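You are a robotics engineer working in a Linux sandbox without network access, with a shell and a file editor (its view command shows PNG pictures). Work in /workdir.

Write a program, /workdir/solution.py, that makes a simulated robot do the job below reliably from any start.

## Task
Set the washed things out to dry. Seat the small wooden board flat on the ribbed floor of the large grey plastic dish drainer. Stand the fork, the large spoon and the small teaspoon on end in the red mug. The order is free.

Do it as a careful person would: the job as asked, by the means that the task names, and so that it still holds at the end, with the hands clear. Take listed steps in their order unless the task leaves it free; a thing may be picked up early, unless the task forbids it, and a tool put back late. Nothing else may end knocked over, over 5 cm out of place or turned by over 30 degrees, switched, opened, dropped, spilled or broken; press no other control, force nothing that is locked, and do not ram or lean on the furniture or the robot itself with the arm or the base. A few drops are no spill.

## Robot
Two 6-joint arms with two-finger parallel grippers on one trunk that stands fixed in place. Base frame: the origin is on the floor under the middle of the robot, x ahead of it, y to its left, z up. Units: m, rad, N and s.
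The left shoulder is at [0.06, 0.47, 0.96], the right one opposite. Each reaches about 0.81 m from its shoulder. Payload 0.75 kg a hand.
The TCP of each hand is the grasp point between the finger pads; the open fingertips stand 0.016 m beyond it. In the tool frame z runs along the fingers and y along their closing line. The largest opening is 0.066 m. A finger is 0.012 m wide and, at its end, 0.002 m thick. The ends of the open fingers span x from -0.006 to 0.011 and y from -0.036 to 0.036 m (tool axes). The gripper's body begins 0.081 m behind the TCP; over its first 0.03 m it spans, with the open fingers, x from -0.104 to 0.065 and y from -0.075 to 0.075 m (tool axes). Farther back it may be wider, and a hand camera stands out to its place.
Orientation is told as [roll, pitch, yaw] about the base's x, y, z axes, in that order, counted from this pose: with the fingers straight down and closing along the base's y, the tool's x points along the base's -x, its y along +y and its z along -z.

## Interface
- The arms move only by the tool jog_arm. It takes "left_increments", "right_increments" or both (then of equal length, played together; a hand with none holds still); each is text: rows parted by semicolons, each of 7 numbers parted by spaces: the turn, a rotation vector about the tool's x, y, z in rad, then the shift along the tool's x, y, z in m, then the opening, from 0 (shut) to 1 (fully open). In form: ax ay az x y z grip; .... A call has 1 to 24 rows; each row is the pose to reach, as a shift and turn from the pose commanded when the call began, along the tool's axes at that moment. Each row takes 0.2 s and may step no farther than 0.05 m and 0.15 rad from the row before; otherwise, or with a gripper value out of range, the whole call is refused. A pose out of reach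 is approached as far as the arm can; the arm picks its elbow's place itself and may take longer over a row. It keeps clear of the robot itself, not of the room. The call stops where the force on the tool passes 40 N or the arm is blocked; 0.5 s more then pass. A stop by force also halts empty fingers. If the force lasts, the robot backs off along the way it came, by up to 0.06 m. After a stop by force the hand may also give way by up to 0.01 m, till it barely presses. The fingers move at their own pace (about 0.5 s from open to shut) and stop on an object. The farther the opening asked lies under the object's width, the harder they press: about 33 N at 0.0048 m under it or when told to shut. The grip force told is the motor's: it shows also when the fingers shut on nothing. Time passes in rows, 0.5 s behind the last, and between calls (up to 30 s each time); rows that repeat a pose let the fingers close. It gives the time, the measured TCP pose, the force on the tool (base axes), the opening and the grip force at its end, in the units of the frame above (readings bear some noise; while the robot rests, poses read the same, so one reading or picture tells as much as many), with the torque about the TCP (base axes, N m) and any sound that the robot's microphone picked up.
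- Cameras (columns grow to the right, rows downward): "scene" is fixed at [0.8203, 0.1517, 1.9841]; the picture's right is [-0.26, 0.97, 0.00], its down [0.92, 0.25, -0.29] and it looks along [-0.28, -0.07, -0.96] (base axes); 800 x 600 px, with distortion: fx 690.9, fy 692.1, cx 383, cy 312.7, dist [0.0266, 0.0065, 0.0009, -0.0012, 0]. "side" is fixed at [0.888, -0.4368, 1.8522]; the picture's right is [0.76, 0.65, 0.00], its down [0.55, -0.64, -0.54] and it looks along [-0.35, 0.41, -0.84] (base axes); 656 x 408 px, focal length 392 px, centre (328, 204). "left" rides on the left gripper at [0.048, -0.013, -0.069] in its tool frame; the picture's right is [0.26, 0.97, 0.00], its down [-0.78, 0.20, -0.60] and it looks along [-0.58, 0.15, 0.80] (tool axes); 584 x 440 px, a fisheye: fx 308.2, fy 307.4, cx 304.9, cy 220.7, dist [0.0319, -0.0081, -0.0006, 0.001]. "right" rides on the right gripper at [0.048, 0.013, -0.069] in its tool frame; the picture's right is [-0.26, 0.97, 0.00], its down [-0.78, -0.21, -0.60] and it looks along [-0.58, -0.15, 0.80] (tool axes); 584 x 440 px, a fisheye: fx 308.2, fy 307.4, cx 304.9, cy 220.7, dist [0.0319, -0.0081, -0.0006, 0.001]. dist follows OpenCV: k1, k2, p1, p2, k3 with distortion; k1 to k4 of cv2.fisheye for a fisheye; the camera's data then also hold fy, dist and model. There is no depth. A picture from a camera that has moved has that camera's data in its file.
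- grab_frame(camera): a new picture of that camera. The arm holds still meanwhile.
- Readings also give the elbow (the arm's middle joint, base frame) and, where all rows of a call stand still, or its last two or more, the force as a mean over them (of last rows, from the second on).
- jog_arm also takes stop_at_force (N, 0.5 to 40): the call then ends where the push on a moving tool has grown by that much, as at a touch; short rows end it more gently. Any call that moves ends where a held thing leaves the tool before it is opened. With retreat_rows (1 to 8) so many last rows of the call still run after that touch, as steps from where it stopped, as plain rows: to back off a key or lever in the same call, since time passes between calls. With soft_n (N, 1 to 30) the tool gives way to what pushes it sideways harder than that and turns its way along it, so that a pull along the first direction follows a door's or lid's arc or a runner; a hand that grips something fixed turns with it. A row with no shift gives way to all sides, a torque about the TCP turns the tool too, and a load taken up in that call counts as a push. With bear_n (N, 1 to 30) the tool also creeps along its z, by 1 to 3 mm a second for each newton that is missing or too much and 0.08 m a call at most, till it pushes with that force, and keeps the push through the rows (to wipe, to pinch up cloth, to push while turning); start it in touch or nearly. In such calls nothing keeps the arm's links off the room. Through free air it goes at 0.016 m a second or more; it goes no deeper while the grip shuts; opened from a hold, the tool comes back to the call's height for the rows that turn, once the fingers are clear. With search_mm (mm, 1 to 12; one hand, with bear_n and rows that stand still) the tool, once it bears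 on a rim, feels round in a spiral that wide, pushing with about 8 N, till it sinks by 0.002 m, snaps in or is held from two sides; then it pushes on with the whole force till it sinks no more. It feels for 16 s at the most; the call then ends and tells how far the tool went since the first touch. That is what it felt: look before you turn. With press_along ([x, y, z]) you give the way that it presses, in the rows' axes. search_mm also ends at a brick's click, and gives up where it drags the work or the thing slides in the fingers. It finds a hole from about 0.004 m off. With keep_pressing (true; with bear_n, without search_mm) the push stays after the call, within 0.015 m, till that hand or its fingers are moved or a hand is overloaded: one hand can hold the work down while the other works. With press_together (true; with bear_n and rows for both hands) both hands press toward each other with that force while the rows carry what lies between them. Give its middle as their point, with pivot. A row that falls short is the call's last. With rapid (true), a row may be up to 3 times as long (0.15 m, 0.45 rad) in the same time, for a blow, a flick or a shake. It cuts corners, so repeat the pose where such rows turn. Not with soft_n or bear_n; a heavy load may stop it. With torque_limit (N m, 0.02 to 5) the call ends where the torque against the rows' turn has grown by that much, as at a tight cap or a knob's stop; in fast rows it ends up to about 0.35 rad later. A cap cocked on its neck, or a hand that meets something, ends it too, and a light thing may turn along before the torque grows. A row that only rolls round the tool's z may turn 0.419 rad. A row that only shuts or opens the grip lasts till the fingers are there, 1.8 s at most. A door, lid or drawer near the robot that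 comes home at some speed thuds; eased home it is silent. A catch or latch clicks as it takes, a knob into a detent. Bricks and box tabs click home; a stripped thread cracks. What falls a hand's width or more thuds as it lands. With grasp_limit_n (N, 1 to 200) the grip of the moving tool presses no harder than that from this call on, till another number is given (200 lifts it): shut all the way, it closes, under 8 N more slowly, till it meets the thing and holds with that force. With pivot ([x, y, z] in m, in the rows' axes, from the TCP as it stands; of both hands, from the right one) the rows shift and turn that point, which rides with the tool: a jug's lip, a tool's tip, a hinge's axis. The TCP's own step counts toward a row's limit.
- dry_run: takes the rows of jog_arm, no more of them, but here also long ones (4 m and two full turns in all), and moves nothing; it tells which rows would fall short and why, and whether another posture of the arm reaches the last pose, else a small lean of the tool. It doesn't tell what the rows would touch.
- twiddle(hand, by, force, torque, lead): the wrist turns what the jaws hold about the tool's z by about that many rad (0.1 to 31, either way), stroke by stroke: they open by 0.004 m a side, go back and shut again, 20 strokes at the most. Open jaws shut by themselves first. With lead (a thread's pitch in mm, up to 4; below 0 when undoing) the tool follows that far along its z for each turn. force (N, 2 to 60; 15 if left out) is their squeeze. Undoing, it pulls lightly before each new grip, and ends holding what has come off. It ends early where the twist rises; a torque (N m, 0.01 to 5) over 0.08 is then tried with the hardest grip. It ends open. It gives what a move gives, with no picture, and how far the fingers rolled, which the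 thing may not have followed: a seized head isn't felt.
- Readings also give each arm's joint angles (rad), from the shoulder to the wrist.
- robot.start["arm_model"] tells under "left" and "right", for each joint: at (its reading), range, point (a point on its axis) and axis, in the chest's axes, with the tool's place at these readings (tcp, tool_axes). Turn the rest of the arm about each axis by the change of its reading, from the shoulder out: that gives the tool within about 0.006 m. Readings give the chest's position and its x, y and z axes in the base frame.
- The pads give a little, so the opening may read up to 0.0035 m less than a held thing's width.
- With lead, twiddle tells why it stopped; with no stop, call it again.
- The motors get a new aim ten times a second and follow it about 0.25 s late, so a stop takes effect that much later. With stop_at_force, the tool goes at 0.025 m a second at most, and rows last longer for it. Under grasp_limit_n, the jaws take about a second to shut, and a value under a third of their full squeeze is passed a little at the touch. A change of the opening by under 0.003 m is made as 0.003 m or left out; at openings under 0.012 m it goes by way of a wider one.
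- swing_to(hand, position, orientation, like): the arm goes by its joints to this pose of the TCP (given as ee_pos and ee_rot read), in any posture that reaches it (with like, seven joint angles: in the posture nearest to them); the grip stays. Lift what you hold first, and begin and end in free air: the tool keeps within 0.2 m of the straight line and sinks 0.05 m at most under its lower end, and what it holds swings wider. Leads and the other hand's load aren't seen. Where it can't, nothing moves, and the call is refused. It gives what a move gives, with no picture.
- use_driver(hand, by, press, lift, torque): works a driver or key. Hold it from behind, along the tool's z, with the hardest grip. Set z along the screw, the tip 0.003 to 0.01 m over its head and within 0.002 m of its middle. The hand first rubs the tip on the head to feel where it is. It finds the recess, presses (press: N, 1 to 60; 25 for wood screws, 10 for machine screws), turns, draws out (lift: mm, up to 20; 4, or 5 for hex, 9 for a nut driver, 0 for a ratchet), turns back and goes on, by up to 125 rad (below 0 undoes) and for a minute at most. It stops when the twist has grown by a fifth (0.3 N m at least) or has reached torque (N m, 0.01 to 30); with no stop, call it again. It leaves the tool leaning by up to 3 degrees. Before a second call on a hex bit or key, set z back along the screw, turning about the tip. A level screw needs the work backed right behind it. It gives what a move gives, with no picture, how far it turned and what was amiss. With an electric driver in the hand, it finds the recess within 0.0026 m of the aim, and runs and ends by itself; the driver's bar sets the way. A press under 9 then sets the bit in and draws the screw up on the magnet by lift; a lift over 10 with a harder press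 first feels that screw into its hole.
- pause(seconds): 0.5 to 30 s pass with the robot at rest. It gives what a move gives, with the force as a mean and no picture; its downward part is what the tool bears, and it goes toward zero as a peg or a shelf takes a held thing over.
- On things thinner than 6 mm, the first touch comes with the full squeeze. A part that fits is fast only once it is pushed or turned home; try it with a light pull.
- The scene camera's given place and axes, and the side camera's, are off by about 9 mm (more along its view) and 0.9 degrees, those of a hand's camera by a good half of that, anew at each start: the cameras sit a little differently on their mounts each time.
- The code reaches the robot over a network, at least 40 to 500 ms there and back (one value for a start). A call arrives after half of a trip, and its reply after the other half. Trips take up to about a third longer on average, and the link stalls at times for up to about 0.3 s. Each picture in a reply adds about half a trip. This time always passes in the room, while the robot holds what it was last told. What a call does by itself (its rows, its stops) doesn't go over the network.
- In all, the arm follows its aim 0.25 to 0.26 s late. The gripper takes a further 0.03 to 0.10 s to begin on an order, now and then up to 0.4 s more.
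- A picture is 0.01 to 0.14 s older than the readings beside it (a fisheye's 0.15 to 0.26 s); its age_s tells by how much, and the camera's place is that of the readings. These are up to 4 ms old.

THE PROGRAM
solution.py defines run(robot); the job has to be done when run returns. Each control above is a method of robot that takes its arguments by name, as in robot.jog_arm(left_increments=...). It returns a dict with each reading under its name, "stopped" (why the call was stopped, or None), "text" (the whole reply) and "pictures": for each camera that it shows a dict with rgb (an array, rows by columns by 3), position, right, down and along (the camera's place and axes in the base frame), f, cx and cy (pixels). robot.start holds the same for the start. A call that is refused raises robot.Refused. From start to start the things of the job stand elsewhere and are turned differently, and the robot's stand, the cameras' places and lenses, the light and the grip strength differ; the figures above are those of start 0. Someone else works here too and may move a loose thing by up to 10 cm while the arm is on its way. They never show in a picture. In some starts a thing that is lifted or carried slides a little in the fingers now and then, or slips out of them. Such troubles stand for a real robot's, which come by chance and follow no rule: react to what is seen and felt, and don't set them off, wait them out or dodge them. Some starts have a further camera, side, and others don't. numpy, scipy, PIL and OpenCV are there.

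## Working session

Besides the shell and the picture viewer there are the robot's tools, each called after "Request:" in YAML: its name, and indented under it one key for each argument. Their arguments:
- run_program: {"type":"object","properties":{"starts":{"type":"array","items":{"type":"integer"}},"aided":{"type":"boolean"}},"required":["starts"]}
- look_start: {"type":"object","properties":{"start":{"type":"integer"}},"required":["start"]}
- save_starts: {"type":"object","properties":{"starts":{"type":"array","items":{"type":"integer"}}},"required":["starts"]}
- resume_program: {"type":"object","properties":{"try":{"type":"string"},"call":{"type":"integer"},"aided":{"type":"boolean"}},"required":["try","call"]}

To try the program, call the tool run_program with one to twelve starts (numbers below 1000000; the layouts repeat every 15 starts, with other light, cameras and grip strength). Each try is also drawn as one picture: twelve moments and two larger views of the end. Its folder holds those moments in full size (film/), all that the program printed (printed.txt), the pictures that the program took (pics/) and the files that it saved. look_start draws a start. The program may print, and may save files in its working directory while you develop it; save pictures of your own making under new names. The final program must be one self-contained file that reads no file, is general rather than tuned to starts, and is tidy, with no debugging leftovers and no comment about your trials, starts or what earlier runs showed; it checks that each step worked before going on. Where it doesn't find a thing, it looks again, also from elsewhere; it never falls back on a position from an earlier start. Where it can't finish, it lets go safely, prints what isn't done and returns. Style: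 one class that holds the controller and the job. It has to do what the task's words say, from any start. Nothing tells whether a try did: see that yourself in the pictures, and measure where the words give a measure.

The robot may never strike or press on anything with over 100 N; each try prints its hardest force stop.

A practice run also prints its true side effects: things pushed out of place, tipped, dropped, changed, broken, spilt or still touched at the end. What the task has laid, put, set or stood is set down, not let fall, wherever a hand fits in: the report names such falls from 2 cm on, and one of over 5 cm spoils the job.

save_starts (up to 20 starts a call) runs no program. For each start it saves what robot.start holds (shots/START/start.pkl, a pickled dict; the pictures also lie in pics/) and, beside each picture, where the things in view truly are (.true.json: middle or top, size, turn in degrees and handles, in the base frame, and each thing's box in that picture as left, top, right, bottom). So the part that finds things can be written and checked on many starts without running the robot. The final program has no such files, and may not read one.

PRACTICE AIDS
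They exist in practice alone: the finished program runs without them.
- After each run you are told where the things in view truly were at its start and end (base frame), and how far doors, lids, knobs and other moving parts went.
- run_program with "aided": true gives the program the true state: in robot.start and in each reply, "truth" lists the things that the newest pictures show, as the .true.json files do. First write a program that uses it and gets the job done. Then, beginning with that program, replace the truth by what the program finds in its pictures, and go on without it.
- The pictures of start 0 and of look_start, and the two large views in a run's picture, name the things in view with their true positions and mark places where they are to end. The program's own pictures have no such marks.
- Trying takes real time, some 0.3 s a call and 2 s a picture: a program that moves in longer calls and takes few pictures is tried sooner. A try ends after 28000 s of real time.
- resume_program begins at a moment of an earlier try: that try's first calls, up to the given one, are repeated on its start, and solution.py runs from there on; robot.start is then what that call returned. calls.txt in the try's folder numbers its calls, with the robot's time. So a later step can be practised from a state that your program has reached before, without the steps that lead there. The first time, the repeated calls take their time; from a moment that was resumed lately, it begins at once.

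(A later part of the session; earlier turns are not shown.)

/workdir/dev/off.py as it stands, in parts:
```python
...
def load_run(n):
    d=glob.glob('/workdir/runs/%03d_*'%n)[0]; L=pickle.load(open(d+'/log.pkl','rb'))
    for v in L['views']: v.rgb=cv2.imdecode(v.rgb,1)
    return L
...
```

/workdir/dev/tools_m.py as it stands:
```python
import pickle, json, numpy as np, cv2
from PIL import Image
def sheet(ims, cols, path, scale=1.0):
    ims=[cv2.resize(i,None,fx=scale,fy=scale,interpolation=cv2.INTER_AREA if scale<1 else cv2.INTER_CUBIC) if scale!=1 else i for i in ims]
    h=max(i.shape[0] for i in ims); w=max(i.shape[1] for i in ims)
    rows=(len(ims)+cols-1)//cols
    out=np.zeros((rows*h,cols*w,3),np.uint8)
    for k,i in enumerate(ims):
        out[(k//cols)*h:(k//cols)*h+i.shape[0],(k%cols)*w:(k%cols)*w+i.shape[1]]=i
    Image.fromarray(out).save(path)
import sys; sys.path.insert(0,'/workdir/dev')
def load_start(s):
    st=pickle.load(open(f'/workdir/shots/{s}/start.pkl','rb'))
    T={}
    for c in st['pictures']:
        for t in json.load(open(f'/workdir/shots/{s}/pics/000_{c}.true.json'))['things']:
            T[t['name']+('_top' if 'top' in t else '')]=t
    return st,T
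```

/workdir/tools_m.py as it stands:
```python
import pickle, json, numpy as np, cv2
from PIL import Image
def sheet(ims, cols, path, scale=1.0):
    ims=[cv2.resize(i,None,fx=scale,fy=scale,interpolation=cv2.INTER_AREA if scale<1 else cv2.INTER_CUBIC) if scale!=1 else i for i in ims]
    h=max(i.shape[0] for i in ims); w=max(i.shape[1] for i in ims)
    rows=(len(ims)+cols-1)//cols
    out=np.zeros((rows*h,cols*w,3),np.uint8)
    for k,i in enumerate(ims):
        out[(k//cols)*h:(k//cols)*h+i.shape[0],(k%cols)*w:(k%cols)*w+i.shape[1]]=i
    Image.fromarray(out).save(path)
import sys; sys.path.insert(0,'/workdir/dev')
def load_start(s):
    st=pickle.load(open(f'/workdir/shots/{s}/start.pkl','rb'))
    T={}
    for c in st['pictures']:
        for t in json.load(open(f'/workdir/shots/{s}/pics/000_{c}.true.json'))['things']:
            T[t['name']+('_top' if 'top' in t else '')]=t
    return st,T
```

```bash
cd /workdir; cat runs/018_start0/notes.txt
```

```text
2 3s calibrate 
36 68s survey 
37 68s draw board (0.0, 0.0, 0.51, 0.0, 0.038)
51 94s survey 
52 94s draw board (0.0, 0.0, 0.425, 0.0, 0.038)
64 116s survey 
65 116s lay  (0.012, 0.0, 1.571, 0.0, 0.022, 0.006)
80 141s    board entry [0.712, 0.323, 1.075] 46 [1.02, 1.13] dev [ 3.95  16.931  4.742] low 1.022 [-21.0, 6.2, -9.8]
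83 148s    board down [0.74, 0.318, 0.971] 43 [0.92, 1.023] dev [ 4.328 15.566  5.399] low 0.917 [17.4, -5.0, 8.8]
85 150s    board open [0.74, 0.319, 0.965] 39 [0.92, 1.01]  [6.7, -0.9, 3.0]
87 154s    board low [0.742, 0.32, 0.924] 0 [0.92, 0.928]  [-25.6, 5.7, -5.9]
91 159s    board out [0.742, 0.32, 0.924] 0 [0.92, 0.928]  [-6.2, 2.5, -10.8]
92 162s survey 
93 162s stand large spoon (1.0, 0.13, 0.6, 0.0, 0.0, 0.0, 0.012)
94 166s take large spoon (1.0, 0.13, 0.6, 0.0, 0.0, 0.0, 0.012)
99 172s SETBACK in take the large spoon has moved
99 172s SETBACK in stand the large spoon has moved
103 180s survey 
104 180s stand teaspoon (1.0, 0.117, 0.1, 0.0, 0.0, 0.0, 0.026)
105 184s take teaspoon (1.0, 0.117, 0.1, 0.0, 0.0, 0.0, 0.026)
119 204s    teaspoon hover [0.554, -0.202, 1.075] 81 [1.007, 1.142] dev [ 0.562 -2.569  0.046] low 1.009 [0.2, 0.7, 5.0]
123 211s    teaspoon down [0.558, -0.192, 0.976] 81 [0.908, 1.043] dev [ 0.642 -1.61  -0.157] low 0.910 [0.7, 0.7, 5.3]
128 216s    teaspoon left [0.558, -0.19, 0.972] 79 [0.905, 1.039]  [15.0, 4.8, -2.5]
131 225s survey 
132 225s    standing [('teaspoon', 79, 0.905)]
132 225s take large spoon (1.0, 0.117, 0.8, 0.0, -0.12, 1.0, 0.018)
140 240s put_down 
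148 260s survey 
149 260s    standing [('teaspoon', 79, 0.905)]
149 260s stand fork (1.0, 0.117, 0.1, 3.142, 0.0, 0.0, 0.03)
150 264s take fork (1.0, 0.117, 0.1, 3.142, 0.0, 0.0, 0.03)
163 282s    fork hover [0.554, -0.234, 1.106] 100 [1.008, 1.203] dev [ 0.235 -6.291  0.335] low 1.010 [4.2, 1.3, 4.4]
166 288s    fork down [0.558, -0.239, 1.004] 100 [0.906, 1.101] dev [ 0.39 -5.44  0.87] low 0.908 [-2.1, 2.1, 4.4]
171 293s    fork left [0.549, -0.244, 1.0] 105 [0.905, 1.096]  [-21.8, 3.1, 2.5]
175 303s survey 
176 303s    standing [('teaspoon', 79, 0.905), ('fork', 105, 0.905)]
176 303s stand large spoon (1.0, 0.117, 0.1, 0.0, 0.0, 0.0, 0.03)
177 307s take large spoon (1.0, 0.117, 0.1, 0.0, 0.0, 0.0, 0.03)
192 330s    large spoon hover [0.538, -0.197, 1.099] 102 [1.006, 1.192] dev [ 0.577 -3.535  0.562] low 1.008 [-0.8, -4.4, -7.6]
197 340s    large spoon down [0.529, -0.19, 1.037] 109 [0.947, 1.127] dev [ 0.465 -2.259 11.698] low 0.934 [-7.3, -3.8, 24.9]
202 345s    large spoon left [0.549, -0.18, 0.99] 117 [0.905, 1.076]  [9.3, 13.5, -5.8]
206 355s survey 
207 355s    standing [('teaspoon', 87, 0.905), ('fork', 98, 0.905), ('large spoon', 117, 0.905)]
207 355s END cpu 20 [ 0.116 -0.1    0.23   0.751 -0.405  2.318] [ 0.956  0.009  0.141 -1.698  1.442  2.942]
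```

View /workdir/runs/018_start0/film.png

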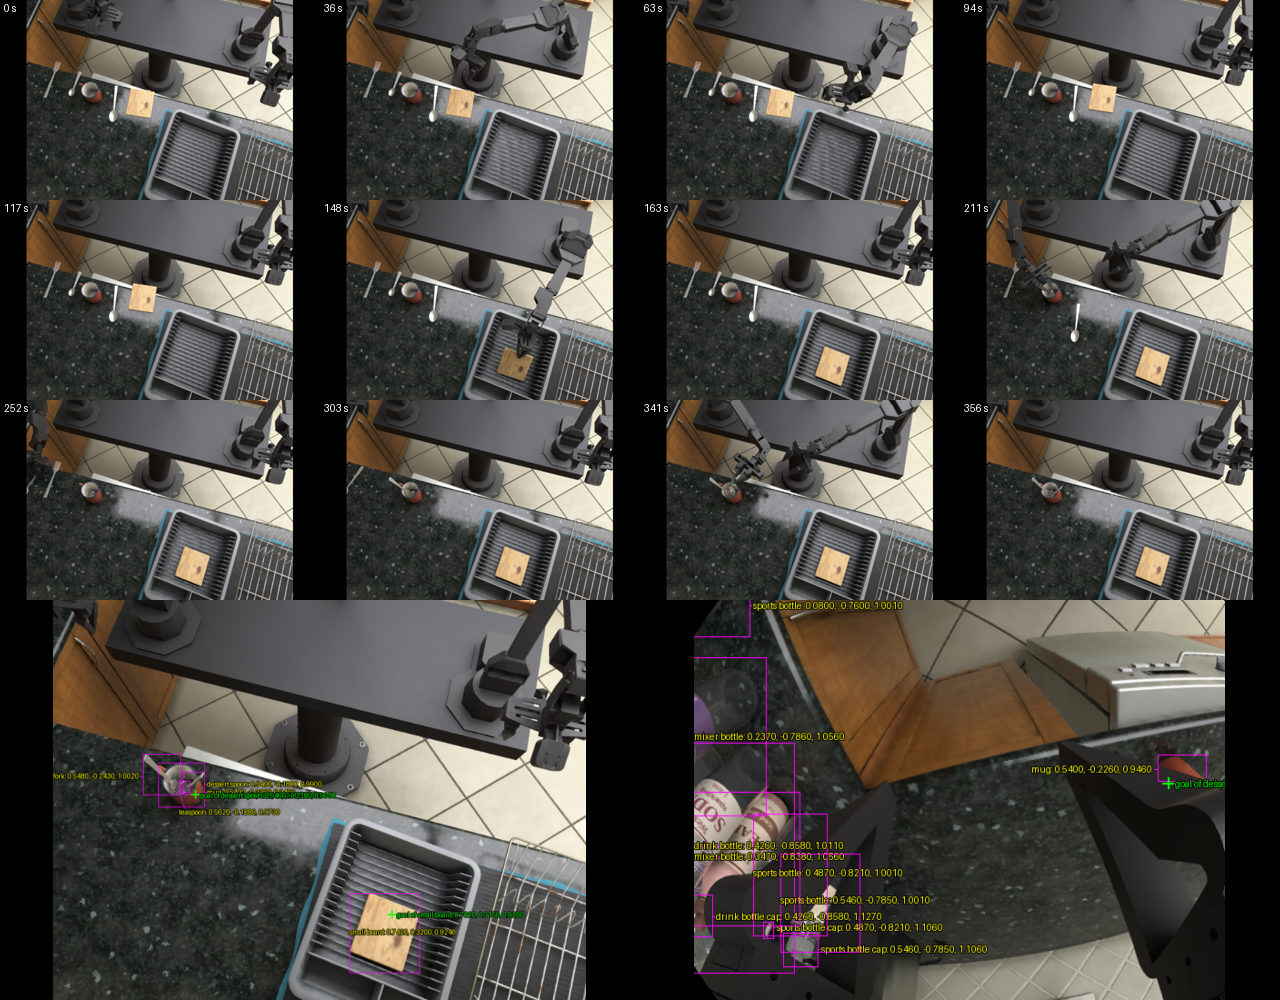

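```bash
cd /workdir; cat > t_.py <<'E'
import tools_m
from off import *
L=load_run(18)
print([(v.n,v.camera,v.tag) for v in L['views'] if v.n>105])
V={v.n:v for v in L['views']}
ims=[]
for n in (117,118,126,127,161,162,169,170,190,191,200,201):
    if n in V: ims.append(V[n].rgb)
print(len(ims))
sel=[v for v in L['views'] if v.n>105 and v.camera!='scene' and ('hover' in v.tag or 'left' in v.tag or v.camera=='left')]
print([(v.n,v.camera,v.tag) for v in sel])
sheet([v.rgb for v in sel[:12]],4,'pics/a.png',0.8)
for k in range(192,198):
    c,a,r,t=L['log'][k]
    if c!='grab_frame': print(k,c,r['right_ee_pos'],r['right_contact_force'])
E
python t_.py
```

```text
[(107, 'right', 'take teaspoon'), (110, 'right', 'take teaspoon'), (117, 'left', 'take teaspoon'), (118, 'right', 'teaspoon hover'), (119, 'scene', 'teaspoon hover'), (123, 'scene', 'teaspoon down'), (126, 'left', 'teaspoon left'), (127, 'right', 'teaspoon left'), (128, 'scene', 'teaspoon left'), (132, 'scene', 'survey '), (135, 'right', 'take large spoon'), (137, 'right', 'take large spoon'), (149, 'scene', 'survey '), (152, 'right', 'take fork'), (154, 'right', 'take fork'), (161, 'left', 'take fork'), (162, 'right', 'fork hover'), (163, 'scene', 'fork hover'), (166, 'scene', 'fork down'), (169, 'left', 'fork left'), (170, 'right', 'fork left'), (171, 'scene', 'fork left'), (176, 'scene', 'survey '), (179, 'right', 'take large spoon'), (181, 'right', 'take large spoon'), (190, 'left', 'take large spoon'), (191, 'right', 'large spoon hover'), (192, 'scene', 'large spoon hover'), (197, 'scene', 'large spoon down'), (200, 'left', 'large spoon left'), (201, 'right', 'large spoon left'), (202, 'scene', 'large spoon left'), (207, 'scene', 'survey ')]
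12
[(117, 'left', 'take teaspoon'), (118, 'right', 'teaspoon hover'), (126, 'left', 'teaspoon left'), (127, 'right', 'teaspoon left'), (161, 'left', 'take fork'), (162, 'right', 'fork hover'), (169, 'left', 'fork left'), (170, 'right', 'fork left'), (190, 'left', 'take large spoon'), (191, 'right', 'large spoon hover'), (200, 'left', 'large spoon left'), (201, 'right', 'large spoon left')]
193 jog_arm [0.5178, -0.1782, 1.0636] [2.3, 1.6, 12.6]
194 jog_arm [0.5163, -0.1769, 1.0624] [2.4, 7.2, 19.1]
195 jog_arm [0.5159, -0.1768, 1.0598] [-1.9, 5.9, 23.2]
196 jog_arm [0.5129, -0.1794, 1.0497] [-7.3, -3.8, 24.9]
```

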